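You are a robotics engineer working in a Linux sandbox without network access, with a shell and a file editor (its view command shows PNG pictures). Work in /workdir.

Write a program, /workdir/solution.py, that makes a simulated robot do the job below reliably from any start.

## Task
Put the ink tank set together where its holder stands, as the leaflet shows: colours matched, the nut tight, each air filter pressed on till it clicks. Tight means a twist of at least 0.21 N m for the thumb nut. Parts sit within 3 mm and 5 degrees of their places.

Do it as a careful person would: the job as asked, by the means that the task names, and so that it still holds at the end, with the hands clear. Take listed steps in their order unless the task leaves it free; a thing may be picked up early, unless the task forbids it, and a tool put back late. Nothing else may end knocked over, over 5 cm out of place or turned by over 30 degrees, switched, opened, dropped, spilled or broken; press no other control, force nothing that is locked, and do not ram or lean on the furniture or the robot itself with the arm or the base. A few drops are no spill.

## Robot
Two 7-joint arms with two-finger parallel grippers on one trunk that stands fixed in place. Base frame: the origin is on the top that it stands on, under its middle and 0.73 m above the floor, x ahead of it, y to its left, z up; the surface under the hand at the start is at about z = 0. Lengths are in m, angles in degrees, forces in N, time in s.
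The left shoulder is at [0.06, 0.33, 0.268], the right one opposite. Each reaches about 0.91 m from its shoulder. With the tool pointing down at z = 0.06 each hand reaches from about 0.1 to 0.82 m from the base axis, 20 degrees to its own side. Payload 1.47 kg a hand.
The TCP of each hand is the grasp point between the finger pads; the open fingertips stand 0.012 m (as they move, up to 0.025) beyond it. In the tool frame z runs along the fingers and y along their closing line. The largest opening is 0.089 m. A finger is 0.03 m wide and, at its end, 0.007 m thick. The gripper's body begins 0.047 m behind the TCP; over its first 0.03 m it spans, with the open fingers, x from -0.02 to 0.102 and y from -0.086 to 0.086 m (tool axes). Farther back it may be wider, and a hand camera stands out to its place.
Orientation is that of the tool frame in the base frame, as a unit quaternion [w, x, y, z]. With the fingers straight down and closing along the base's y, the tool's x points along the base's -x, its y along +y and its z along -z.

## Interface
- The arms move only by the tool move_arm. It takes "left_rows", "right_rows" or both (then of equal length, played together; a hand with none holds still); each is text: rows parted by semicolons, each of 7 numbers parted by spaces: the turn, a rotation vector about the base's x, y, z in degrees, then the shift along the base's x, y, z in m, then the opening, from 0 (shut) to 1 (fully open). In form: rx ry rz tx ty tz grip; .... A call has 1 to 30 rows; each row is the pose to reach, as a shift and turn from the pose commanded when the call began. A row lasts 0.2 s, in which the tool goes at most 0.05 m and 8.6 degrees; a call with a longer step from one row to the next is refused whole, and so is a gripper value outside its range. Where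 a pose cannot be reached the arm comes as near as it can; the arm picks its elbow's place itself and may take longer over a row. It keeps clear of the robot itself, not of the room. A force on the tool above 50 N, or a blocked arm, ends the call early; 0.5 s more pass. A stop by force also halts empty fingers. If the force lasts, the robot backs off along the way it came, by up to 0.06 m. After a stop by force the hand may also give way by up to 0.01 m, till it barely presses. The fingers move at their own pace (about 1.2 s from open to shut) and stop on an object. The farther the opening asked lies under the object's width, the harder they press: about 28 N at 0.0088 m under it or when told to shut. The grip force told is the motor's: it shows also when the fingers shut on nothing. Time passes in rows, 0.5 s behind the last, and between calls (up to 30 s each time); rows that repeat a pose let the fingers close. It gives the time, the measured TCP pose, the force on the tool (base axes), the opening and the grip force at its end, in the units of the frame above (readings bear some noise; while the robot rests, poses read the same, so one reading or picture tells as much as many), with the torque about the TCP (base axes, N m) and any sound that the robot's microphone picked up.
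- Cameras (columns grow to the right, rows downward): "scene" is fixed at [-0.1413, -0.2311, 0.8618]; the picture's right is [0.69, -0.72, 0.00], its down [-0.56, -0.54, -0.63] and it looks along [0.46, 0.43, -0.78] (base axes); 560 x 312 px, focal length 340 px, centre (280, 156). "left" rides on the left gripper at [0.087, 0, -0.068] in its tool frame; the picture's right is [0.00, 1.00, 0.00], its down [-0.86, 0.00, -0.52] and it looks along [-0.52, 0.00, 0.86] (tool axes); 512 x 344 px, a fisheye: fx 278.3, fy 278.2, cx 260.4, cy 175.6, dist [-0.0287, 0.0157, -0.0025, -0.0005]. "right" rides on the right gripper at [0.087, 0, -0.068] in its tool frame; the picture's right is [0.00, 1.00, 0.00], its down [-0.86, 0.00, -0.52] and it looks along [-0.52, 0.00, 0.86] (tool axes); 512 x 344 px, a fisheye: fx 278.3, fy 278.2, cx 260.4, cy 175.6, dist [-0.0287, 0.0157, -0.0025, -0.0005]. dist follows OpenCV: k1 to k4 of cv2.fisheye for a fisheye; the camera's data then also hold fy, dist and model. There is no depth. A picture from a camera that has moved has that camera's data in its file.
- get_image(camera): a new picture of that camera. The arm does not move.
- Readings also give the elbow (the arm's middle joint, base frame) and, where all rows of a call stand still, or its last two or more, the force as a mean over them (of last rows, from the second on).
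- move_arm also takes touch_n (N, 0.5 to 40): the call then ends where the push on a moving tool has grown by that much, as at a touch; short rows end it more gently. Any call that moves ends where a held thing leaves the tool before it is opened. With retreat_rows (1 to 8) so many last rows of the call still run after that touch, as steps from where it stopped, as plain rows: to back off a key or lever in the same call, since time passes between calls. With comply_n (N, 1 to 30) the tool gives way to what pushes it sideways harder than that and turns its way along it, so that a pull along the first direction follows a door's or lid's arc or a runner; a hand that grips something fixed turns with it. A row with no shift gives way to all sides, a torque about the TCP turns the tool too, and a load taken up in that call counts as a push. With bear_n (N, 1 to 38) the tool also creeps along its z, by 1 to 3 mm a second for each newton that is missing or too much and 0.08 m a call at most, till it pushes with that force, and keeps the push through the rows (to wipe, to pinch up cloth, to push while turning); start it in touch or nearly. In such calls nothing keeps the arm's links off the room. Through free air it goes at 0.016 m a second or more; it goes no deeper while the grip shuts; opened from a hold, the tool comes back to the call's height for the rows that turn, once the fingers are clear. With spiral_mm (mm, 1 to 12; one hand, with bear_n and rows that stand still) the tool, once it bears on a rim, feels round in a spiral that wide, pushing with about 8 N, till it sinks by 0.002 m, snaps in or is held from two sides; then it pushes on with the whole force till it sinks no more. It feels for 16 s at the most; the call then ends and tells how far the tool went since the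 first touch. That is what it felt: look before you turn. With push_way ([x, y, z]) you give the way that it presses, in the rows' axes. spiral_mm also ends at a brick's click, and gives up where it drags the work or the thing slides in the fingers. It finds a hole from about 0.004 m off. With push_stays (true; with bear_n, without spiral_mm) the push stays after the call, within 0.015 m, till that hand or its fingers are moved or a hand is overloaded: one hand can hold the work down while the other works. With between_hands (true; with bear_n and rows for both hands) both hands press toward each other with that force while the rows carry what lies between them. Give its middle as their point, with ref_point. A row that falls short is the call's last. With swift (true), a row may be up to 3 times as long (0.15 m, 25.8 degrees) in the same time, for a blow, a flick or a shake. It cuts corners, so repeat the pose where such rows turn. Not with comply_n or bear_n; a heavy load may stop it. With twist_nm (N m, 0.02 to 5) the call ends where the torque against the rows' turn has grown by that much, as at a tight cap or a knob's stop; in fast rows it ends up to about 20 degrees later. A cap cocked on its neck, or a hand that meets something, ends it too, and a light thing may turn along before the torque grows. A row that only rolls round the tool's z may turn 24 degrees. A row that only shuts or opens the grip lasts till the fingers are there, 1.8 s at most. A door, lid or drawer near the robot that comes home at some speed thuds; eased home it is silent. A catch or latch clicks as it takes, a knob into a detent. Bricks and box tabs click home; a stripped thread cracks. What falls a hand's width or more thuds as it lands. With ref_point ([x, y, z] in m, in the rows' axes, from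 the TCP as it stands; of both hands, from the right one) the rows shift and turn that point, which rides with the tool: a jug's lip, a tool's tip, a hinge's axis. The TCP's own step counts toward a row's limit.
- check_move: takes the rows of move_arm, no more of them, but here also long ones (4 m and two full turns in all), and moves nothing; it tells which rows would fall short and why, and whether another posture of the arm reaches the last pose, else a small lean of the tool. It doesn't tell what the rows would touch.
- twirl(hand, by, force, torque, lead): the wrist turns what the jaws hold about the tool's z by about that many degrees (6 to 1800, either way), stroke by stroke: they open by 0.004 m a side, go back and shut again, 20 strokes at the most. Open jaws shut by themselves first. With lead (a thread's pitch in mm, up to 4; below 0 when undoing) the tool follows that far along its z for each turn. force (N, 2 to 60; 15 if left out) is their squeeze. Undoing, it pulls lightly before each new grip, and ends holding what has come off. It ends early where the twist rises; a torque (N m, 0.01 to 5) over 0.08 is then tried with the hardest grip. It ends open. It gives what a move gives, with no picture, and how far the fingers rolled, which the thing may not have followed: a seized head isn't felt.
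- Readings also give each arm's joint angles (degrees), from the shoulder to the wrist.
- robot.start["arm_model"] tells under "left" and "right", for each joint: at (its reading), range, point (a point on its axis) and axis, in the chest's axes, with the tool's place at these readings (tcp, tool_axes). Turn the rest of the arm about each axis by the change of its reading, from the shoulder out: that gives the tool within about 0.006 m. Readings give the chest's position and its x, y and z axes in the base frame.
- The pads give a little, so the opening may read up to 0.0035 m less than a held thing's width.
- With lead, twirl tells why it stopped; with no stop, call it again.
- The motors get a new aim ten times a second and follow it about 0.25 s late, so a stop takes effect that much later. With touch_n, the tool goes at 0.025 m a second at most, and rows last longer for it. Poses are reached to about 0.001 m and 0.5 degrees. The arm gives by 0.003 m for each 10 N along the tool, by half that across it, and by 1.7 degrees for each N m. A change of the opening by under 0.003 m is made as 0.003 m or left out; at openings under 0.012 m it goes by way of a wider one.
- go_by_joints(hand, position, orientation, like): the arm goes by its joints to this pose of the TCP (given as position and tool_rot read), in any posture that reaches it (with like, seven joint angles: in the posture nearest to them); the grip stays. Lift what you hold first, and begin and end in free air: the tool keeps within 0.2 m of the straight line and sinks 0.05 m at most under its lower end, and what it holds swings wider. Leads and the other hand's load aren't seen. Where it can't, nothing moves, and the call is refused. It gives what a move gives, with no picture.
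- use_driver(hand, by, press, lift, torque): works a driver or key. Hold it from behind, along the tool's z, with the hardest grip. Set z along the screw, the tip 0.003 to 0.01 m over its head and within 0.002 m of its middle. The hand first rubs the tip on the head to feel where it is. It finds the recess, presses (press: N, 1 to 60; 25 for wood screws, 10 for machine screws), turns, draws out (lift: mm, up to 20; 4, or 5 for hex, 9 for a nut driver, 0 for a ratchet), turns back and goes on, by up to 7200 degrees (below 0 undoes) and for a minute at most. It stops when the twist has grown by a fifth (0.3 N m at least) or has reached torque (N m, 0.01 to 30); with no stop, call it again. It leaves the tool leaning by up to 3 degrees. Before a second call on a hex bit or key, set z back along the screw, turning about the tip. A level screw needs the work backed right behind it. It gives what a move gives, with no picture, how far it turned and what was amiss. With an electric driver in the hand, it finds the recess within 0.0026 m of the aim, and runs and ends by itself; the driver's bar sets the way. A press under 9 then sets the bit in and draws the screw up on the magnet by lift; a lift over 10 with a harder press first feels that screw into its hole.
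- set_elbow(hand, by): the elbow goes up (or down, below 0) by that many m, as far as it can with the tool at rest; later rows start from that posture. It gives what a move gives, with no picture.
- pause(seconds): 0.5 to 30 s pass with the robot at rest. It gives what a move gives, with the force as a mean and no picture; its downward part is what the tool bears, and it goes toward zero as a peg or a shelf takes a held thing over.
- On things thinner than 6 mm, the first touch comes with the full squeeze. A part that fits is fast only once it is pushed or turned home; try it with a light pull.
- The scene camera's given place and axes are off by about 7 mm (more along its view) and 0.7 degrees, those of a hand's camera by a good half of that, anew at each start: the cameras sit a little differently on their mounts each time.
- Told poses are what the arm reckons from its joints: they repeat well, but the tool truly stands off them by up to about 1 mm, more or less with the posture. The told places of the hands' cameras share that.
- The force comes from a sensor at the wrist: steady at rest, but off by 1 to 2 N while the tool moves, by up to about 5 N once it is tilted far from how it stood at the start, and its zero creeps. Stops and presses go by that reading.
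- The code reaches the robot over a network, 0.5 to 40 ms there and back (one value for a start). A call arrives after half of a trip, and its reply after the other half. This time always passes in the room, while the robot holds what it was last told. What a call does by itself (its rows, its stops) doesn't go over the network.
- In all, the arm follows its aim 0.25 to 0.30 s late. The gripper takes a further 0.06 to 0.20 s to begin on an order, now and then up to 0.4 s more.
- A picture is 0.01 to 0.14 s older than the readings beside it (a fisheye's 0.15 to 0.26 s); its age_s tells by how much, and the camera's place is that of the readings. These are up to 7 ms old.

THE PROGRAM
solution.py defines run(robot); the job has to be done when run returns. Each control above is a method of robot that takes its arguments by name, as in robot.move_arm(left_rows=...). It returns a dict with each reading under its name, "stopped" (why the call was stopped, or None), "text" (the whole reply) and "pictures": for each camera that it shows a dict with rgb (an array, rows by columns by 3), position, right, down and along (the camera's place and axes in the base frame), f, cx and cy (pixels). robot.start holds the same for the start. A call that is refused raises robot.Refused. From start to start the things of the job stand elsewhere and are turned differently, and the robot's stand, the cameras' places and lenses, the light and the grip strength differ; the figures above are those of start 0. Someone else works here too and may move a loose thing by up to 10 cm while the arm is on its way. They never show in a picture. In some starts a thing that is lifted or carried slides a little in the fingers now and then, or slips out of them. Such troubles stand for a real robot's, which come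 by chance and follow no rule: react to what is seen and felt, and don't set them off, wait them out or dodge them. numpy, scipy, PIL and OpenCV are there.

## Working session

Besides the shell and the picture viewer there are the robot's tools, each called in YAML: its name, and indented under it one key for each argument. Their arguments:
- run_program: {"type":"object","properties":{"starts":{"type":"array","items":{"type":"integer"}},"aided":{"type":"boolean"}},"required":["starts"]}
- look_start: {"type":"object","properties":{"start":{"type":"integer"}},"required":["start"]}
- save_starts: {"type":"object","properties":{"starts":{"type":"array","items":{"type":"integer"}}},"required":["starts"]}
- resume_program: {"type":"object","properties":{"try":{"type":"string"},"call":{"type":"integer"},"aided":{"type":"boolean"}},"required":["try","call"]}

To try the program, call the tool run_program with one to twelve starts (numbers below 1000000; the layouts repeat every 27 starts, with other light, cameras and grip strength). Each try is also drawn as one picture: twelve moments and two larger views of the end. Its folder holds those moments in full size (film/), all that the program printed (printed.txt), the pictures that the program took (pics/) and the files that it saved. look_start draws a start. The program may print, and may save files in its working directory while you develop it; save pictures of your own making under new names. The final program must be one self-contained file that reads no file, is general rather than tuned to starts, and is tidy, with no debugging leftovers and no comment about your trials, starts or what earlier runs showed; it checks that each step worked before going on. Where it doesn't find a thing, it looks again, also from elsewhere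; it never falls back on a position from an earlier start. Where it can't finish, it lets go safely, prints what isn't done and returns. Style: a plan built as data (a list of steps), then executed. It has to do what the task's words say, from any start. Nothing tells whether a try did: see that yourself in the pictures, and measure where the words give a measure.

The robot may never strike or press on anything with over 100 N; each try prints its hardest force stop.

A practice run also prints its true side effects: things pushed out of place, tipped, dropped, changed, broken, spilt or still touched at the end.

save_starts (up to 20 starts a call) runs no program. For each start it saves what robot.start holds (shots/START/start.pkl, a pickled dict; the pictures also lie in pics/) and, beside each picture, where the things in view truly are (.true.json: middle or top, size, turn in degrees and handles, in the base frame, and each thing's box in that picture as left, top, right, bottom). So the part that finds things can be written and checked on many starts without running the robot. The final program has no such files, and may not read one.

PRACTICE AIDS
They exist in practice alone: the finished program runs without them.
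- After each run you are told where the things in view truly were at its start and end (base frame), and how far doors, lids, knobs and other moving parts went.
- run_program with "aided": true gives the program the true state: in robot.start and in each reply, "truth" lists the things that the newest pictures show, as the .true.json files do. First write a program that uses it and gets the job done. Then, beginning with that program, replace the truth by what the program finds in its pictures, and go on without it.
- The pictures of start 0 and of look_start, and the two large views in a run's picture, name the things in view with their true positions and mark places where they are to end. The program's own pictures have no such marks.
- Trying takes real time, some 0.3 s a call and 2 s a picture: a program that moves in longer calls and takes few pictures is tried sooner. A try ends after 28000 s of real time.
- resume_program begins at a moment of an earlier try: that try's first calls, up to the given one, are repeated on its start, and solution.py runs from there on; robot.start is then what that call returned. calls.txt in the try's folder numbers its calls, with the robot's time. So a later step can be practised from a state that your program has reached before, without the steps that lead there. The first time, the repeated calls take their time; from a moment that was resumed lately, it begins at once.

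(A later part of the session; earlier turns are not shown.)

run_program:
  starts: [81,83,87,88,89,94,95,96,97,106]

```text
start 81: the program ran to its end; ended at 868 s after 500 calls; force stops 0; side effects: none; picture: runs/021_start81/film.png
truly, at the start (base frame, m): cyan ink tank middle [0.392, 0.107, 0.059], turned -162.0 degrees; magenta ink tank middle [0.319, 0.479, 0.059], turned 83.0 degrees; yellow ink tank middle [0.398, 0.495, 0.059], turned 32.0 degrees; black ink tank middle [0.305, 0.611, 0.017], turned 105.0 degrees; clamp bar middle [0.232, -0.065, 0.026], turned -90.0 degrees; cyan air filter middle [0.29, -0.129, 0.02], turned 146.0 degrees; magenta air filter middle [0.373, 0.196, 0.02], turned -94.0 degrees; yellow air filter middle [0.296, -0.035, 0.02], turned -148.0 degrees; black air filter middle [0.419, -0.152, 0.02], turned 17.0 degrees; thumb nut middle [0.305, 0.01, 0.023], turned -180.0 degrees; leaflet middle [0.635, 0.175, 0.133], turned -90.0 degrees; blue project board middle [0.355, 0.175, 0.011], turned -90.0 degrees; tank holder middle [0.262, 0.175, 0.064], turned -90.0 degrees
truly, at the end (base frame, m): cyan ink tank middle [0.271, 0.253, 0.067], turned -90.0 degrees; magenta ink tank middle [0.271, 0.211, 0.067], turned -90.0 degrees; yellow ink tank middle [0.271, 0.139, 0.067], turned -90.0 degrees; black ink tank middle [0.271, 0.096, 0.067], turned -90.0 degrees; clamp bar middle [0.261, 0.175, 0.102], turned -90.0 degrees; cyan air filter middle [0.261, 0.253, 0.12], turned -101.0 degrees; magenta air filter middle [0.261, 0.211, 0.12], turned -126.0 degrees; yellow air filter middle [0.261, 0.139, 0.12], turned 154.0 degrees; black air filter middle [0.261, 0.096, 0.12], turned 12.0 degrees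; thumb nut middle [0.26, 0.175, 0.121], turned -4.0 degrees; box of coloured card middle [-0.005, -0.63, 0.039], turned -180.0 degrees
The set is put together.

start 83: the program ran to its end; ended at 1220 s after 722 calls; force stops 0; side effects: none; picture: runs/021_start83/film.png
truly, at the start (base frame, m): cyan ink tank middle [0.465, 0.312, 0.059], turned -137.0 degrees; magenta ink tank middle [0.225, 0.404, 0.059], turned -31.0 degrees; yellow ink tank middle [0.451, 0.54, 0.059], turned 169.0 degrees; black ink tank middle [0.137, 0.408, 0.05], turned 131.0 degrees; clamp bar middle [0.232, -0.065, 0.026], turned -90.0 degrees; cyan air filter middle [0.17, -0.109, 0.011], turned -111.0 degrees; magenta air filter middle [0.448, 0.107, 0.02], turned 114.0 degrees; yellow air filter middle [0.13, 0.053, 0.011], turned 101.0 degrees; black air filter middle [0.446, -0.072, 0.02], turned -151.0 degrees; thumb nut middle [0.17, -0.008, 0.014], turned 50.0 degrees; blue project board middle [0.355, 0.175, 0.011], turned -90.0 degrees; tank holder middle [0.262, 0.175, 0.064], turned -90.0 degrees; leaflet middle [0.643, 0.152, 0.133], turned -90.0 degrees
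truly, at the end (base frame, m): cyan ink tank middle [0.271, 0.253, 0.067], turned -90.0 degrees; magenta ink tank middle [0.27, 0.211, 0.067], turned -90.0 degrees; yellow ink tank middle [0.269, 0.139, 0.067], turned -91.0 degrees; black ink tank middle [0.268, 0.097, 0.067], turned -91.0 degrees; clamp bar middle [0.26, 0.175, 0.102], turned 89.0 degrees; cyan air filter middle [0.261, 0.253, 0.12], turned -24.0 degrees; magenta air filter middle [0.26, 0.211, 0.12], turned -66.0 degrees; yellow air filter middle [0.259, 0.139, 0.12], turned 80.0 degrees; black air filter middle [0.258, 0.097, 0.12], turned -152.0 degrees; thumb nut middle [0.259, 0.175, 0.121], turned 139.0 degrees; box of coloured card middle [-0.005, -0.63, 0.039], turned 180.0 degrees
put the cyan tank into its pocket: the cyan tank slipped out of the fingers
put the yellow tank into its pocket: the yellow tank slipped out of the fingers
put the black tank into its pocket: the black tank slipped out of the fingers
put the yellow filter on its tank: the yellow filter slipped out of the fingers
The set is put together.

start 87: the program ran to its end; ended at 1019 s after 583 calls; force stops 0; side effects: none; picture: runs/021_start87/film.png
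truly, at the start (base frame, m): cyan ink tank middle [0.419, 0.163, 0.059], turned 0.0 degrees; magenta ink tank middle [0.137, 0.474, 0.05], turned -177.0 degrees; yellow ink tank middle [0.357, 0.438, 0.059], turned -141.0 degrees; black ink tank middle [0.189, 0.366, 0.059], turned 18.0 degrees; clamp bar middle [0.232, -0.065, 0.026], turned -90.0 degrees; cyan air filter middle [0.279, -0.255, 0.01], turned -33.0 degrees; magenta air filter middle [0.406, 0.097, 0.02], turned -28.0 degrees; yellow air filter middle [0.128, 0.094, 0.011], turned 121.0 degrees; black air filter middle [0.363, -0.173, 0.02], turned 147.0 degrees; thumb nut middle [0.119, 0.154, 0.014], turned -71.0 degrees; blue project board middle [0.355, 0.175, 0.011], turned -90.0 degrees; tank holder middle [0.262, 0.175, 0.064], turned -90.0 degrees; leaflet middle [0.637, 0.16, 0.133], turned -89.0 degrees
truly, at the end (base frame, m): cyan ink tank middle [0.27, 0.253, 0.067], turned -90.0 degrees; magenta ink tank middle [0.271, 0.211, 0.067], turned -90.0 degrees; yellow ink tank middle [0.27, 0.139, 0.067], turned -90.0 degrees; black ink tank middle [0.271, 0.096, 0.067], turned -90.0 degrees; clamp bar middle [0.26, 0.176, 0.102], turned 90.0 degrees; cyan air filter middle [0.26, 0.253, 0.12], turned 143.0 degrees; magenta air filter middle [0.261, 0.211, 0.12], turned -40.0 degrees; yellow air filter middle [0.26, 0.139, 0.12], turned -73.0 degrees; black air filter middle [0.261, 0.096, 0.12], turned 148.0 degrees; thumb nut middle [0.26, 0.175, 0.121], turned 77.0 degrees; box of coloured card middle [-0.005, -0.63, 0.039], turned 180.0 degrees
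The set is put together.

start 88: the program ran to its end; ended at 864 s after 492 calls; force stops 0; side effects: none; picture: runs/021_start88/film.png
truly, at the start (base frame, m): cyan ink tank middle [0.354, 0.089, 0.059], turned -177.0 degrees; magenta ink tank middle [0.261, 0.573, 0.05], turned -121.0 degrees; yellow ink tank middle [0.345, 0.425, 0.059], turned 166.0 degrees; black ink tank middle [0.186, 0.492, 0.059], turned -180.0 degrees; clamp bar middle [0.232, -0.065, 0.026], turned -90.0 degrees; cyan air filter middle [0.277, -0.17, 0.02], turned -144.0 degrees; magenta air filter middle [0.336, 0.164, 0.02], turned -107.0 degrees; yellow air filter middle [0.134, -0.062, 0.01], turned 106.0 degrees; black air filter middle [0.357, -0.118, 0.02], turned -101.0 degrees; thumb nut middle [0.175, 0.013, 0.014], turned -19.0 degrees; leaflet middle [0.642, 0.166, 0.133], turned -90.0 degrees; blue project board middle [0.355, 0.175, 0.011], turned -90.0 degrees; tank holder middle [0.262, 0.175, 0.064], turned -90.0 degrees
truly, at the end (base frame, m): cyan ink tank middle [0.27, 0.253, 0.067], turned -90.0 degrees; magenta ink tank middle [0.271, 0.211, 0.067], turned -90.0 degrees; yellow ink tank middle [0.27, 0.139, 0.067], turned -90.0 degrees; black ink tank middle [0.27, 0.097, 0.067], turned -90.0 degrees; clamp bar middle [0.26, 0.175, 0.102], turned -90.0 degrees; cyan air filter middle [0.26, 0.253, 0.12], turned -146.0 degrees; magenta air filter middle [0.261, 0.211, 0.12], turned 156.0 degrees; yellow air filter middle [0.26, 0.14, 0.12], turned 152.0 degrees; black air filter middle [0.26, 0.097, 0.12], turned -96.0 degrees; thumb nut middle [0.26, 0.175, 0.121], turned 82.0 degrees; box of coloured card middle [-0.005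, -0.63, 0.039], turned -180.0 degrees
The set is put together.

start 89: the program ran to its end; ended at 1181 s after 727 calls; force stops 0; side effects: none; picture: runs/021_start89/film.png
truly, at the start (base frame, m): cyan ink tank middle [0.363, 0.34, 0.059], turned 12.0 degrees; magenta ink tank middle [0.287, 0.507, 0.059], turned -82.0 degrees; yellow ink tank middle [0.399, 0.473, 0.059], turned 79.0 degrees; black ink tank middle [0.32, 0.423, 0.059], turned 107.0 degrees; clamp bar middle [0.232, -0.065, 0.026], turned -90.0 degrees; cyan air filter middle [0.319, -0.182, 0.02], turned -95.0 degrees; magenta air filter middle [0.384, 0.275, 0.02], turned 67.0 degrees; yellow air filter middle [0.124, -0.008, 0.011], turned -106.0 degrees; black air filter middle [0.407, -0.099, 0.02], turned -115.0 degrees; thumb nut middle [0.166, -0.054, 0.015], turned 90.0 degrees; blue project board middle [0.355, 0.175, 0.011], turned -90.0 degrees; tank holder middle [0.262, 0.175, 0.064], turned -90.0 degrees; leaflet middle [0.64, 0.174, 0.133], turned -91.0 degrees
truly, at the end (base frame, m): cyan ink tank middle [0.271, 0.253, 0.067], turned -90.0 degrees; magenta ink tank middle [0.271, 0.211, 0.067], turned -90.0 degrees; yellow ink tank middle [0.27, 0.14, 0.067], turned -90.0 degrees; black ink tank middle [0.271, 0.096, 0.067], turned -90.0 degrees; clamp bar middle [0.26, 0.175, 0.102], turned 90.0 degrees; cyan air filter middle [0.261, 0.253, 0.12], turned 78.0 degrees; magenta air filter middle [0.261, 0.211, 0.12], turned -114.0 degrees; yellow air filter middle [0.26, 0.14, 0.12], turned -155.0 degrees; black air filter middle [0.261, 0.097, 0.12], turned -104.0 degrees; thumb nut middle [0.26, 0.175, 0.121], turned 146.0 degrees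; box of coloured card middle [-0.005, -0.63, 0.039], turned -180.0 degrees
lay the clamp bar over the tanks: the clamp bar slipped out of the fingers
put the thumb nut on the stud: the thumb nut slipped out of the fingers
put the thumb nut on the stud: the thumb nut slipped out of the fingers
put the cyan filter on its tank: the fingers didn't shut on the cyan filter
The set is put together.

start 94: the program ran to its end; ended at 1317 s after 798 calls; force stops 0; side effects: none; picture: runs/021_start94/film.png
truly, at the start (base frame, m): cyan ink tank middle [0.427, 0.126, 0.059], turned 59.0 degrees; magenta ink tank middle [0.219, 0.358, 0.059], turned 179.0 degrees; yellow ink tank middle [0.42, 0.489, 0.059], turned -171.0 degrees; black ink tank middle [0.251, 0.516, 0.059], turned -121.0 degrees; clamp bar middle [0.232, -0.065, 0.026], turned -90.0 degrees; cyan air filter middle [0.305, -0.115, 0.02], turned 180.0 degrees; magenta air filter middle [0.341, 0.107, 0.02], turned -135.0 degrees; yellow air filter middle [0.143, -0.036, 0.01], turned 176.0 degrees; black air filter middle [0.426, -0.053, 0.02], turned -72.0 degrees; thumb nut middle [0.11, 0.235, 0.014], turned 82.0 degrees; leaflet middle [0.643, 0.133, 0.133], turned -90.0 degrees; tank holder middle [0.262, 0.175, 0.064], turned -90.0 degrees; blue project board middle [0.355, 0.175, 0.011], turned -90.0 degrees
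truly, at the end (base frame, m): cyan ink tank middle [0.27, 0.253, 0.067], turned -91.0 degrees; magenta ink tank middle [0.269, 0.211, 0.067], turned -91.0 degrees; yellow ink tank middle [0.269, 0.139, 0.067], turned -91.0 degrees; black ink tank middle [0.268, 0.097, 0.067], turned -90.0 degrees; clamp bar middle [0.26, 0.175, 0.102], turned 89.0 degrees; cyan air filter middle [0.26, 0.253, 0.12], turned -177.0 degrees; magenta air filter middle [0.259, 0.211, 0.12], turned -32.0 degrees; yellow air filter middle [0.259, 0.139, 0.12], turned -27.0 degrees; black air filter middle [0.258, 0.097, 0.12], turned -72.0 degrees; thumb nut middle [0.259, 0.175, 0.121], turned -97.0 degrees; box of coloured card middle [-0.005, -0.63, 0.039], turned 180.0 degrees
put the magenta tank into its pocket: the magenta tank slipped out of the fingers
put the magenta tank into its pocket: the magenta tank slipped out of the fingers
put the black tank into its pocket: the black tank slipped out of the fingers
put the thumb nut on the stud: the thumb nut slipped out of the fingers
The set is put together.

start 95: the program ran to its end; ended at 1163 s after 696 calls; force stops 0; side effects: none; picture: runs/021_start95/film.png
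truly, at the start (base frame, m): cyan ink tank middle [0.412, 0.301, 0.059], turned -167.0 degrees; magenta ink tank middle [0.12, 0.462, 0.017], turned -126.0 degrees; yellow ink tank middle [0.361, 0.431, 0.059], turned 7.0 degrees; black ink tank middle [0.161, 0.369, 0.05], turned 18.0 degrees; clamp bar middle [0.232, -0.065, 0.026], turned -90.0 degrees; cyan air filter middle [0.315, -0.181, 0.02], turned -147.0 degrees; magenta air filter middle [0.404, 0.073, 0.02], turned 25.0 degrees; yellow air filter middle [0.19, 0.188, 0.02], turned 157.0 degrees; black air filter middle [0.416, -0.082, 0.02], turned 127.0 degrees; thumb nut middle [0.149, 0.034, 0.014], turned -98.0 degrees; leaflet middle [0.635, 0.175, 0.133], turned -90.0 degrees; blue project board middle [0.355, 0.175, 0.011], turned -90.0 degrees; tank holder middle [0.262, 0.175, 0.064], turned -90.0 degrees
truly, at the end (base frame, m): cyan ink tank middle [0.27, 0.253, 0.067], turned -91.0 degrees; magenta ink tank middle [0.27, 0.21, 0.067], turned -90.0 degrees; yellow ink tank middle [0.27, 0.138, 0.067], turned -90.0 degrees; black ink tank middle [0.269, 0.097, 0.067], turned -91.0 degrees; clamp bar middle [0.26, 0.175, 0.102], turned -90.0 degrees; cyan air filter middle [0.26, 0.253, 0.12], turned 29.0 degrees; magenta air filter middle [0.26, 0.21, 0.12], turned 27.0 degrees; yellow air filter middle [0.26, 0.138, 0.12], turned -170.0 degrees; black air filter middle [0.259, 0.097, 0.12], turned 125.0 degrees; thumb nut middle [0.259, 0.175, 0.121], turned -20.0 degrees; box of coloured card middle [-0.005, -0.63, 0.039], turned -180.0 degrees
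put the thumb nut on the stud: the thumb nut slipped out of the fingers
put the thumb nut on the stud: the fingers didn't shut on the thumb nut
The set is put together.

start 96: the program ran to its end; ended at 2090 s after 1258 calls; force stops 0; side effects: none; picture: runs/021_start96/film.png
truly, at the start (base frame, m): cyan ink tank middle [0.358, 0.115, 0.059], turned 108.0 degrees; magenta ink tank middle [0.304, 0.518, 0.059], turned -49.0 degrees; yellow ink tank middle [0.448, 0.446, 0.059], turned 123.0 degrees; black ink tank middle [0.168, 0.428, 0.056], turned -56.0 degrees; clamp bar middle [0.232, -0.065, 0.026], turned -90.0 degrees; cyan air filter middle [0.305, -0.115, 0.02], turned 180.0 degrees; magenta air filter middle [0.449, -0.046, 0.02], turned 43.0 degrees; yellow air filter middle [0.108, 0.108, 0.011], turned -91.0 degrees; black air filter middle [0.338, -0.157, 0.02], turned 125.0 degrees; thumb nut middle [0.104, 0.026, 0.014], turned -23.0 degrees; tank holder middle [0.262, 0.175, 0.064], turned -90.0 degrees; blue project board middle [0.355, 0.175, 0.011], turned -90.0 degrees; leaflet middle [0.635, 0.175, 0.133], turned -90.0 degrees
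truly, at the end (base frame, m): cyan ink tank middle [0.27, 0.252, 0.067], turned -90.0 degrees; magenta ink tank middle [0.271, 0.211, 0.067], turned -90.0 degrees; yellow ink tank middle [0.271, 0.139, 0.067], turned -90.0 degrees; black ink tank middle [0.27, 0.096, 0.067], turned -90.0 degrees; clamp bar middle [0.26, 0.174, 0.102], turned -90.0 degrees; cyan air filter middle [0.26, 0.252, 0.12], turned -1.0 degrees; magenta air filter middle [0.261, 0.211, 0.12], turned -141.0 degrees; yellow air filter middle [0.261, 0.139, 0.12], turned -27.0 degrees; black air filter middle [0.26, 0.096, 0.12], turned 118.0 degrees; thumb nut middle [0.26, 0.175, 0.121], turned 113.0 degrees; box of coloured card middle [-0.005, -0.63, 0.039], turned 180.0 degrees
put the black tank into its pocket: the black tank slipped out of the fingers
put the black tank into its pocket: the black tank slipped out of the fingers
put the thumb nut on the stud: the thumb nut slipped out of the fingers
put the thumb nut on the stud: the thumb nut slipped out of the fingers
put the thumb nut on the stud: the thumb nut is no longer where it was
put the thumb nut on the stud: the thumb nut is no longer where it was
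put the thumb nut on the stud: something is in the way of the thumb nut
The set is put together.

start 97: the program ran to its end; ended at 967 s after 563 calls; force stops 0; side effects: none; picture: runs/021_start97/film.png
truly, at the start (base frame, m): cyan ink tank middle [0.424, 0.237, 0.059], turned 39.0 degrees; magenta ink tank middle [0.29, 0.478, 0.059], turned -26.0 degrees; yellow ink tank middle [0.41, 0.435, 0.059], turned 119.0 degrees; black ink tank middle [0.274, 0.605, 0.017], turned 132.0 degrees; clamp bar middle [0.232, -0.065, 0.026], turned -90.0 degrees; cyan air filter middle [0.133, -0.143, 0.011], turned -88.0 degrees; magenta air filter middle [0.355, 0.117, 0.02], turned 77.0 degrees; yellow air filter middle [0.17, -0.056, 0.011], turned -178.0 degrees; black air filter middle [0.38, -0.12, 0.02], turned 125.0 degrees; thumb nut middle [0.062, 0.172, 0.014], turned 71.0 degrees; leaflet middle [0.635, 0.137, 0.133], turned -90.0 degrees; blue project board middle [0.355, 0.175, 0.011], turned -90.0 degrees; tank holder middle [0.262, 0.175, 0.064], turned -90.0 degrees
truly, at the end (base frame, m): cyan ink tank middle [0.271, 0.254, 0.067], turned -90.0 degrees; magenta ink tank middle [0.271, 0.212, 0.067], turned -90.0 degrees; yellow ink tank middle [0.271, 0.139, 0.067], turned -90.0 degrees; black ink tank middle [0.27, 0.097, 0.067], turned -90.0 degrees; clamp bar middle [0.261, 0.174, 0.102], turned -91.0 degrees; cyan air filter middle [0.261, 0.254, 0.12], turned -26.0 degrees; magenta air filter middle [0.261, 0.212, 0.12], turned 139.0 degrees; yellow air filter middle [0.261, 0.139, 0.12], turned 103.0 degrees; black air filter middle [0.26, 0.097, 0.12], turned 128.0 degrees; thumb nut middle [0.26, 0.175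, 0.121], turned -175.0 degrees; box of coloured card middle [-0.005, -0.63, 0.039], turned 180.0 degrees
put the black tank into its pocket: the black tank slipped out of the fingers
The set is put together.

start 106: the program ran to its end; ended at 901 s after 519 calls; force stops 0; side effects: none; picture: runs/021_start106/film.png
truly, at the start (base frame, m): cyan ink tank middle [0.442, 0.286, 0.059], turned -77.0 degrees; magenta ink tank middle [0.281, 0.509, 0.059], turned 174.0 degrees; yellow ink tank middle [0.387, 0.524, 0.059], turned -147.0 degrees; black ink tank middle [0.204, 0.374, 0.059], turned 95.0 degrees; clamp bar middle [0.232, -0.065, 0.026], turned -90.0 degrees; cyan air filter middle [0.286, -0.159, 0.02], turned 79.0 degrees; magenta air filter middle [0.381, 0.012, 0.02], turned 81.0 degrees; yellow air filter middle [0.305, -0.055, 0.02], turned 180.0 degrees; black air filter middle [0.45, -0.053, 0.02], turned 37.0 degrees; thumb nut middle [0.133, 0.188, 0.014], turned 67.0 degrees; blue project board middle [0.355, 0.175, 0.011], turned -90.0 degrees; tank holder middle [0.262, 0.175, 0.064], turned -90.0 degrees; leaflet middle [0.635, 0.175, 0.133], turned -90.0 degrees
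truly, at the end (base frame, m): cyan ink tank middle [0.27, 0.252, 0.067], turned -90.0 degrees; magenta ink tank middle [0.27, 0.211, 0.067], turned -90.0 degrees; yellow ink tank middle [0.27, 0.139, 0.067], turned -90.0 degrees; black ink tank middle [0.27, 0.096, 0.067], turned -90.0 degrees; clamp bar middle [0.26, 0.174, 0.102], turned 90.0 degrees; cyan air filter middle [0.26, 0.253, 0.12], turned -103.0 degrees; magenta air filter middle [0.26, 0.211, 0.12], turned 73.0 degrees; yellow air filter middle [0.26, 0.139, 0.12], turned 179.0 degrees; black air filter middle [0.26, 0.096, 0.12], turned 39.0 degrees; thumb nut middle [0.26, 0.175, 0.121], turned -134.0 degrees; box of coloured card middle [-0.005, -0.63, 0.039], turned -180.0 degrees
The set is put together.
```

```bash
cd /workdir/dev; awk '/STEP put the thumb nut/,/STEP tighten/' ../runs/021_start96/log.txt | grep -v "watch pic\|in hand\|  \. move_arm  " | cut -c1-175 | head -120
```

```text
 340   536 STEP put the thumb nut on the stud
 343   540   route 2
 350   549   search thumb nut pic 88 3 views: [104.0 26.2 0.0] tilt 0.0 yaw -1.5 q 0.90 sh 0.87
 350   549   move L merit 6.7 w 0.030 up None tool [104.0 26.2 43.7] tilt 180.0 yaw 13.5 held [0.0 0.0 43.7]
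 354   553   refine pic 89 r 0.025 d [-0.3 0.0 -0.0] rot [-0.  0.  0.] share 0.85
 357   556   refine pic 90 r 0.025 d [0.1 -0.2 -0.0] rot [0. 0. 0.] share 0.80
 359   560     . move_arm {'touch_n': 5.0} [103.9 26.4 43.6] F [-0.4, -0.3, 0.6] op 0.0428   
 361   563 TROUBLE the thumb nut slipped out of the fingers
 369   571   route 2
 373   579   search thumb nut pic 93 3 views: [94.3 15.8 7.0] tilt 61.0 yaw 50.2 q 0.91 sh 0.82
 376   581   route 2
 383   591   search thumb nut pic 96 3 views: [94.6 15.8 7.0] tilt 61.0 yaw 50.0 q 0.94 sh 0.86
 383   591   move L merit 8.2 w 0.030 up None tool [119.7 -5.3 29.7] tilt 119.0 yaw 140.0 held [-4.0 0.0 39.7]
 387   600   refine pic 97 r 0.025 d [0.3 0.3 -0.0] rot [ 0.   0.  -0.1] share 0.95
 390   603   refine pic 98 r 0.025 d [0.3 -0.1 -0.0] rot [ 0.   0.  -0.3] share 0.78
 392   608     . move_arm {'touch_n': 5.0} [120.3 -4.6 29.3] F [-0.5, -0.1, 0.6] op 0.042   
 395   611 REFUSED go_by_joints it found no way there; nothing moved
 396   614     . go_by_joints  [225.8 -4.1 213.6] F [-0.3, -0.3, 0.5] op 0.0 HEARD thud the held thing left the tool; the commanded pose is now the measured o 
 396   614 TROUBLE the thumb nut slipped out of the fingers
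 406   626   search thumb nut pic 101 3 views: [211.8 69.8 44.7] tilt 179.8 yaw -2.8 q 0.93 sh 0.48
 406   626   refine pic 101 r 0.025 d [1.7 1.4 -4.1] rot [-5.2  0.7  1.8] share 0.10
 415   637   search thumb nut pic 104 3 views: [210.1 69.3 4.4] tilt 0.0 yaw 7.9 q 0.81 sh 0.44
 415   637   refine pic 104 r 0.025 d [-2.1 -0.5 -2.0] rot [ -0.1 -12.3  -1.8] share 0.54
 445   685   search thumb nut pic 114 10 views: [211.2 69.1 41.6] tilt 179.8 yaw 2.6 q 0.86 sh 0.50
 454   709   search thumb nut pic 117 3 views: [210.6 69.3 44.7] tilt 179.8 yaw -3.4 q 0.81 sh 0.49
 454   709   refine pic 117 r 0.025 d [-1.2 0.1 0.8] rot [  0.3 -12.3   3.3] share 0.57
 484   759   search thumb nut pic 127 10 views: [210.7 69.7 41.5] tilt 179.8 yaw 0.1 q 0.93 sh 0.54
 493   783   search thumb nut pic 130 3 views: [210.5 69.4 44.7] tilt 179.8 yaw -5.5 q 0.80 sh 0.47
 493   783   refine pic 130 r 0.025 d [-0.8 -0.6 0.5] rot [  1.8 -12.7  -2.4] share 0.57
 523   819   search thumb nut pic 140 10 views: [194.7 78.0 23.8] tilt 90.0 yaw 60.8 q 0.90 sh 0.52 | [297.8 227.6 36.0] tilt 179.8 yaw -0.1 q 0.72 sh 0.25
 532   844   search thumb nut pic 143 3 views: [210.6 69.2 44.7] tilt 179.8 yaw 5.2 q 0.80 sh 0.46
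 532   844   refine pic 143 r 0.025 d [-0.4 0.9 -0.8] rot [ 6.7 16.  -2.6] share 0.36
 541   854   search thumb nut pic 146 3 views: 
 541   854   refine pic 146 r 0.025 d [-0.6 2.8 4.6] rot [-0.7 -3.5  0. ] share 0.18
 571   898   search thumb nut pic 156 10 views: [220.2 87.1 20.7] tilt 90.0 yaw -26.8 q 0.90 sh 0.46
 580   915   search thumb nut pic 159 3 views: [211.0 69.0 44.7] tilt 179.8 yaw 7.2 q 0.83 sh 0.45
 580   915   move L merit 8.1 w 0.030 up [0. 1. 0.] tool [199.8 54.6 42.3] tilt 150.1 yaw -127.8 held [-17.0 -0.0 7.1]
 584   925   refine pic 160 r 0.025 d [0.0 -3.3 -0.0] rot [-0.   0.  -5.1] share 0.26
 584   925 TROUBLE the thumb nut is no longer where it was
 593   937   search thumb nut pic 163 3 views: [210.1 69.1 4.0] tilt 0.1 yaw -7.5 q 0.81 sh 0.47
 593   937   refine pic 163 r 0.025 d [-1.4 0.3 -2.0] rot [ -0.5 -13.3  -2.3] share 0.55
 623   980   search thumb nut pic 173 10 views: [210.8 69.2 44.7] tilt 179.8 yaw 1.6 q 0.93 sh 0.46
 632  1000   search thumb nut pic 176 3 views: [210.4 69.2 44.7] tilt 179.8 yaw -5.0 q 0.80 sh 0.46
 632  1000   refine pic 176 r 0.025 d [-1.1 0.3 -3.0] rot [ -4.  -14.6   0.4] share 0.57
 662  1037   search thumb nut pic 186 10 views: [195.0 77.7 23.8] tilt 90.0 yaw 60.8 q 0.92 sh 0.46 | [297.9 218.2 36.0] tilt 179.8 yaw -0.0 q 0.81 sh 0.30
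 671  1064   search thumb nut pic 189 3 views: [206.9 67.0 41.7] tilt 165.7 yaw 1.3 q 0.82 sh 0.57
 671  1064   refine pic 189 r 0.025 d [-1.6 1.3 -1.3] rot [7.3 8.7 0.5] share 0.30
 680  1074   search thumb nut pic 192 3 views: 
 680  1074   refine pic 192 r 0.025 d [-0.3 1.6 2.2] rot [1.  2.9 0.1] share 0.18
 710  1122   search thumb nut pic 202 10 views: [218.3 87.9 20.8] tilt 90.0 yaw -21.5 q 0.87 sh 0.47
 719  1140   search thumb nut pic 205 3 views: [210.1 69.4 4.4] tilt 0.1 yaw 4.6 q 0.80 sh 0.45
 719  1140   refine pic 205 r 0.025 d [-0.5 -0.2 1.0] rot [-6.8  2.8  2.1] share 0.27
 749  1185   search thumb nut pic 215 10 views: [204.3 66.9 40.2] tilt 159.7 yaw 5.7 q 0.96 sh 0.70
 758  1200   search thumb nut pic 218 3 views: [210.7 69.2 44.7] tilt 179.8 yaw 6.4 q 0.79 sh 0.49
 758  1200   move L merit 8.1 w 0.030 up [0. 1. 0.] tool [199.3 54.9 42.3] tilt 150.1 yaw -128.5 held [-17.0 -0.0 7.1]
 762  1207   refine pic 219 r 0.025 d [0.8 -4.1 -0.0] rot [-0. -0. -5.] share 0.23
 762  1207 TROUBLE the thumb nut is no longer where it was
 771  1219   search thumb nut pic 222 3 views: [210.5 69.3 44.7] tilt 179.8 yaw -6.9 q 0.79 sh 0.47
 771  1219   refine pic 222 r 0.025 d [-0.6 -0.1 -2.7] rot [  0.6 -13.3  -2. ] share 0.57
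 801  1256   search thumb nut pic 232 10 views: [195.0 77.6 23.8] tilt 90.0 yaw 62.1 q 0.92 sh 0.46 | [286.9 119.0 52.6] tilt 61.0 yaw 63.0 q 0.80 sh 0.23
 810  1283   search thumb nut pic 235 3 views: [210.7 69.4 44.7] tilt 179.8 yaw -5.1 q 0.78 sh 0.48
 810  1283   refine pic 235 r 0.025 d [-1.5 1.1 -0.5] rot [ 8.2 12.5 -0.8] share 0.34
 819  1294   search thumb nut pic 238 3 views: [209.7 69.1 44.7] tilt 179.8 yaw -10.5 q 0.97 sh 0.67 | [302.3 236.4 68.3] tilt 172.7 yaw -0.7 q 0.61 sh 0.24
 828  1312   search thumb nut pic 241 3 views: [206.9 68.0 42.1] tilt 167.2 yaw -10.6 q 0.83 sh 0.54
 828  1312   refine pic 241 r 0.025 d [0.1 0.1 -2.0] rot [  0.5 -11.5  -1.8] share 0.51
 858  1355   search thumb nut pic 251 10 views: [222.3 85.9 23.8] tilt 90.0 yaw -34.5 q 0.90 sh 0.47
 867  1372   search thumb nut pic 254 3 views: [209.8 69.2 4.0] tilt 0.1 yaw -11.0 q 0.82 sh 0.46
 867  1372   refine pic 254 r 0.025 d [0.9 -0.9 -2.7] rot [-7.1  4.3 -7.7] share 0.37
 897  1416   search thumb nut pic 264 10 views: [210.5 69.3 44.7] tilt 179.8 yaw 0.3 q 0.92 sh 0.46
 906  1436   search thumb nut pic 267 3 views: [210.1 69.2 4.2] tilt 0.0 yaw -8.7 q 0.81 sh 0.47
 906  1436   refine pic 267 r 0.025 d [-0.8 0.1 -2.1] rot [ -1.3 -13.4  -2.5] share 0.53
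 906  1436   move L merit 6.0 w 0.030 up [0. 1. 0.] tool [197.4 57.7 40.9] tilt 150.9 yaw -122.3 held [-14.2 -0.0 5.8]
 910  1442   refine pic 268 r 0.025 d [1.3 3.4 0.0] rot [0.  0.  1.6] share 0.32
 913  1445   refine pic 269 r 0.025 d [-2.2 -3.1 0.0] rot [-0.  -0.  -0.2] share 0.19
 915  1450     . move_arm {'touch_n': 5.0} [196.3 57.0 41.0] F [-0.8, -0.2, 0.8] op 0.042   
 919  1454   move L merit 9.4 w 0.030 up [0. 0. 1.] tool [420.6 131.1 40.7] tilt 140.0 yaw 75.0 held [-12.1 0.0 32.2]
 923  1470     . move_arm {'touch_n': 5.0} [410.0 91.7 49.8] F [0.3, 0.4, 2.6] op 0.0296   
 924  1472     . move_arm {'touch_n': 5.0} [410.5 96.0 49.7] F [0.0, 0.7, 1.8] op 0.0296  the force on the tool changed by as much as was asked; the commanded p 
 924  1472 TROUBLE something is in the way of the thumb nut
 927  1475   move L merit 7.5 w 0.030 up [0. 1. 0.] tool [422.4 225.9 38.8] tilt 130.1 yaw -120.2 held [5.8 0.0 11.1]
 927  1475   route 2
 932  1490     . move_arm {'touch_n': 5.0} [430.3 215.6 50.8] F [-0.5, -0.3, 0.7] op 0.0296   
 933  1491     . move_arm {'touch_n': 5.0} [429.8 215.7 46.4] F [-0.3, -0.3, 0.7] op 0.0296   
 934  1492     . move_arm {'touch_n': 4.0} [428.8 216.1 38.1] F [-0.8, -0.2, 1.6] op 0.0296  the force on the tool changed by as much as was asked; the commanded p 
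 936  1496   put down [415.8 215.7 36.0] tilt 180.0 yaw 89.9
 945  1507   search thumb nut pic 276 3 views: [415.3 216.3 36.0] tilt 179.8 yaw 1.9 q 0.80 sh 0.96
 945  1507   move L merit 7.5 w 0.030 up [0. 1. 0.] tool [415.7 204.1 38.8] tilt 130.2 yaw 91.9 held [5.8 0.0 11.1]
 949  1516   refine pic 277 r 0.025 d [0.1 0.3 0.0] rot [ 0.   0.  -0.3] share 0.87
 952  1518   refine pic 278 r 0.025 d [0.3 -0.2 0.0] rot [0.  0.  6.3] share 0.82
 954  1523     . move_arm {'touch_n': 5.0} [417.6 204.3 38.5] F [-0.4, -0.2, 1.0] op 0.0412   
 958  1528   move L merit 9.4 w 0.030 up [0. 0. 1.] tool [416.3 198.8 40.7] tilt 140.0 yaw -90.0 held [-12.1 0.0 32.2]
 958  1528   route 2
 963  1543     . move_arm {'touch_n': 5.0} [416.2 235.1 51.0] F [-0.8, 0.0, 0.9] op 0.03   
 964  1544     . move_arm {'touch_n': 5.0} [415.8 230.2 47.3] F [-0.6, -0.3, 0.6] op 0.03   
 965  1545     . move_arm {'touch_n': 4.0} [415.2 230.2 37.9] F [-1.0, -0.1, 1.1] op 0.03  the force on the tool changed by as much as was asked; the commanded p 
 967  1549   put down [415.4 228.4 23.8] tilt 89.9 yaw 0.3
 976  1559   search thumb nut pic 283 3 views: [413.6 228.9 23.8] tilt 90.0 yaw 0.0 q 0.78 sh 0.80
 976  1559   move L merit 9.4 w 0.030 up [0. 0. 1.] tool [413.6 199.0 40.7] tilt 140.0 yaw -90.0 held [-12.1 0.0 32.2]
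 980  1566   refine pic 284 r 0.025 d [0.3 0.4 -0.0] rot [0.  0.  0.7] share 1.00
 983  1569   refine pic 285 r 0.025 d [-0.3 0.5 0.0] rot [-0.  -0.   0.8] share 0.97
 985  1574     . move_arm {'touch_n': 5.0} [414.0 200.3 40.5] F [-0.4, -0.5, 0.8] op 0.0424   
 989  1578   move L merit 10.0 w 0.030 up None tool [416.3 215.3 48.7] tilt 180.0 yaw 75.0 held [0.0 0.0 39.7]
 993  1591     . move_arm {'touch_n': 5.0} [409.7 195.4 49.1] F [-0.5, -0.6, 0.6] op 0.0296   
 994  1592     . move_arm {'touch_n': 5.0} [412.4 199.0 46.1] F [-0.6, -0.7, 0.7] op 0.0296   
 995  1593     . move_arm {'touch_n': 4.0} [411.8 198.6 38.5] F [-1.0, -0.5, 1.2] op 0.0296  the force on the tool changed by as much as was asked; the commanded p 
 997  1597   put down [416.4 214.3 9.0] tilt 0.3 yaw -15.1
 997  1597   route 2
1007  1609   search thumb nut pic 290 3 views: [415.4 213.7 9.0] tilt 0.0 yaw 0.8 q 0.80 sh 0.92
1007  1609   move L merit 10.0 w 0.030 up None tool [415.4 213.7 48.7] tilt 180.0 yaw 90.8 held [0.0 0.0 39.7]
1011  1617   refine pic 291 r 0.025 d [0.3 -0.2 -0.0] rot [-0. -0. -0.] share 0.79
1014  1619   refine pic 292 r 0.025 d [-0.1 0.2 0.0] rot [-0.   0.  -0.7] share 0.89
1016  1624     . move_arm {'touch_n': 5.0} [414.8 213.8 47.9] F [-0.6, -0.5, 0.6] op 0.0416   
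1021  1630   refine pic 293 r 0.127 d [0.4 0.3 0.1] rot [ 0.  0. -0.] share 0.60
1022  1631     . move_arm {'touch_n': 5.0} [260.2 175.4 169.3] F [-0.6, -0.4, 0.7] op 0.0296   
1024  1632   refine pic 294 r 0.127 d [-0.0 -0.6 -0.0] rot [ 0.   0.  -0.1] share 0.67
1027  1636     . move_arm {'touch_n': 5.0} [260.0 174.6 152.5] F [1.0, 0.0, 1.1] op 0.0296  the force on the tool changed by as much as was asked; the commanded p 
1027  1636   lowered True off [0.2 -0.3 5.9] rest 5.6
1031  1639   refine pic 295 r 0.127 d [-0.2 0.4 0.0] rot [0. 0. 0.] share 0.60
1031  1639   seated thumb nut 0.0056 [0.11 0.83]
1031  1639 STEP tighten the thumb nut
```

```bash
cd /workdir/dev; for r in 89 95; do echo == $r; grep -B12 -A6 "didn't shut" ../runs/021_start$r/log.txt | cut -c1-175; done
```

```text
== 89
 467   848     . move_arm  [259.4 175.3 146.5] F [-0.4, 0.1, -0.3] op 0.0412   
 468   849     . move_arm  [259.6 175.1 196.7] F [-0.3, 0.0, -0.2] op 0.0412   
 468   849 STEP put the cyan filter on its tank
 477   861   search cyan filter pic 115 3 views: [319.2 -181.2 9.0] tilt 0.0 yaw -4.6 q 0.88 sh 0.97
 477   861   move L merit 10.0 w 0.021 up None tool [319.2 -181.2 37.0] tilt 180.0 yaw -94.6 held [-0.0 -0.0 28.0]
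 479   866     . move_arm  [319.3 -181.3 174.0] F [-0.4, 0.1, -0.4] op 0.0332   
 481   867   watch pic 116 ['black filter 0.98/52']
 481   867   refine pic 116 r 0.018 d [-0.3 -0.1 0.0] rot [-0.  -0.   4.7] share 0.95
 484   870   refine pic 117 r 0.018 d [-0.1 -0.2 0.0] rot [-0. -0. -0.] share 0.98
 485   871     . move_arm  [318.6 -181.2 101.8] F [-0.7, 0.0, -0.7] op 0.0332   
 486   875     . move_arm {'touch_n': 5.0} [319.3 -181.7 36.5] F [-0.3, 0.1, -0.4] op 0.0332   
 487   876     . move_arm  [319.3 -181.7 36.4] F [-0.2, 0.1, -0.4] op 0.0   
 487   876 TROUBLE the fingers didn't shut on the cyan filter
 488   877     . move_arm  [319.3 -181.7 36.4] F [-0.4, 0.1, -0.3] op 0.012   
 498   893   search cyan filter pic 120 3 views: [390.5 -150.7 9.0] tilt 0.0 yaw -2.7 q 0.93 sh 0.98
 507   905   search cyan filter pic 123 3 views: [390.6 -151.2 9.0] tilt 0.0 yaw 0.0 q 0.90 sh 0.97
 516   916   search cyan filter pic 126 3 views: [390.5 -151.3 9.0] tilt 0.0 yaw -2.7 q 0.89 sh 0.94
 516   916   move L merit 10.0 w 0.021 up None tool [390.5 -151.3 37.0] tilt 180.0 yaw -92.7 held [-0.0 -0.0 28.0]
 518   922     . move_arm  [390.4 -151.0 174.8] F [-0.4, 0.0, -0.4] op 0.0328   
== 95
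 354   552   put down [375.7 455.2 9.0] tilt 0.1 yaw -0.1
 354   552   route 2
 364   565   search thumb nut pic 88 3 views: [376.2 456.3 9.0] tilt 0.0 yaw 0.1 q 0.83 sh 0.98
 364   565   move L merit 10.0 w 0.030 up None tool [376.2 456.3 48.7] tilt 180.0 yaw 90.1 held [0.0 0.0 39.7]
 366   568     . move_arm  [376.5 456.0 174.3] F [-0.3, -0.3, -0.5] op 0.0416   
 368   569   watch pic 89 []
 368   569   refine pic 89 r 0.025 d [0.0 -0.0 -0.0] rot [-0.  0. -0.] share 0.90
 369   570     . move_arm  [375.8 455.9 118.3] F [-0.2, -0.5, -0.5] op 0.0416   
 371   571   refine pic 90 r 0.025 d [0.5 -0.1 -0.0] rot [ 0.  0. -0.] share 0.92
 372   572     . move_arm  [376.8 456.8 113.3] F [0.1, -0.3, -0.5] op 0.0413   
 373   576     . move_arm {'touch_n': 5.0} [376.8 455.9 48.9] F [0.0, -0.3, -0.4] op 0.0413   
 374   578     . move_arm  [376.7 455.9 48.8] F [-0.2, -0.6, -0.3] op 0.0   
 374   578 TROUBLE the fingers didn't shut on the thumb nut
 375   579     . move_arm  [376.7 455.9 48.8] F [-0.2, -0.5, -0.3] op 0.0119   
 385   591   search thumb nut pic 93 3 views: [278.0 454.0 16.0] tilt 61.0 yaw 91.5 q 0.83 sh 0.95
 394   602   search thumb nut pic 96 3 views: [278.1 454.0 16.0] tilt 61.0 yaw 90.9 q 0.77 sh 0.89
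 403   612   search thumb nut pic 99 3 views: [278.0 454.1 16.0] tilt 61.0 yaw 90.9 q 0.80 sh 0.90
 403   612   move L merit 8.2 w 0.030 up None tool [308.9 456.6 41.9] tilt 119.0 yaw 152.0 held [-8.0 -0.0 39.7]
 405   620     . move_arm  [394.3 478.4 177.6] F [-0.3, 0.1, -0.4] op 0.0421   
```

```bash
cd /workdir/dev; cat crop.py; python3 crop.py 021_start96:115,116,117,187,188,189,236,237,238:0.209,0.069,0.03; python3 -c "
from PIL import Image; print(Image.open('/tmp/a.png').size)"
```

```text
"""crop.py RUN:pic,pic:x,y,z ... : crops round a point"""
from mosaic import *
ims=[]
for a in sys.argv[1:]:
    tag,p,c=a.split(':'); c=np.array([float(x) for x in c.split(',')])
    for v in runviews(tag,[int(x) for x in p.split(',')]):
        v.lens.white=np.percentile(v.raw.reshape(-1,3),97,axis=0); ims.append(draw(v,[],float(os.environ.get('S',1.3)),(c,(330,250))))
sheet(ims,3,'/tmp/a.png')
(990, 750)
```

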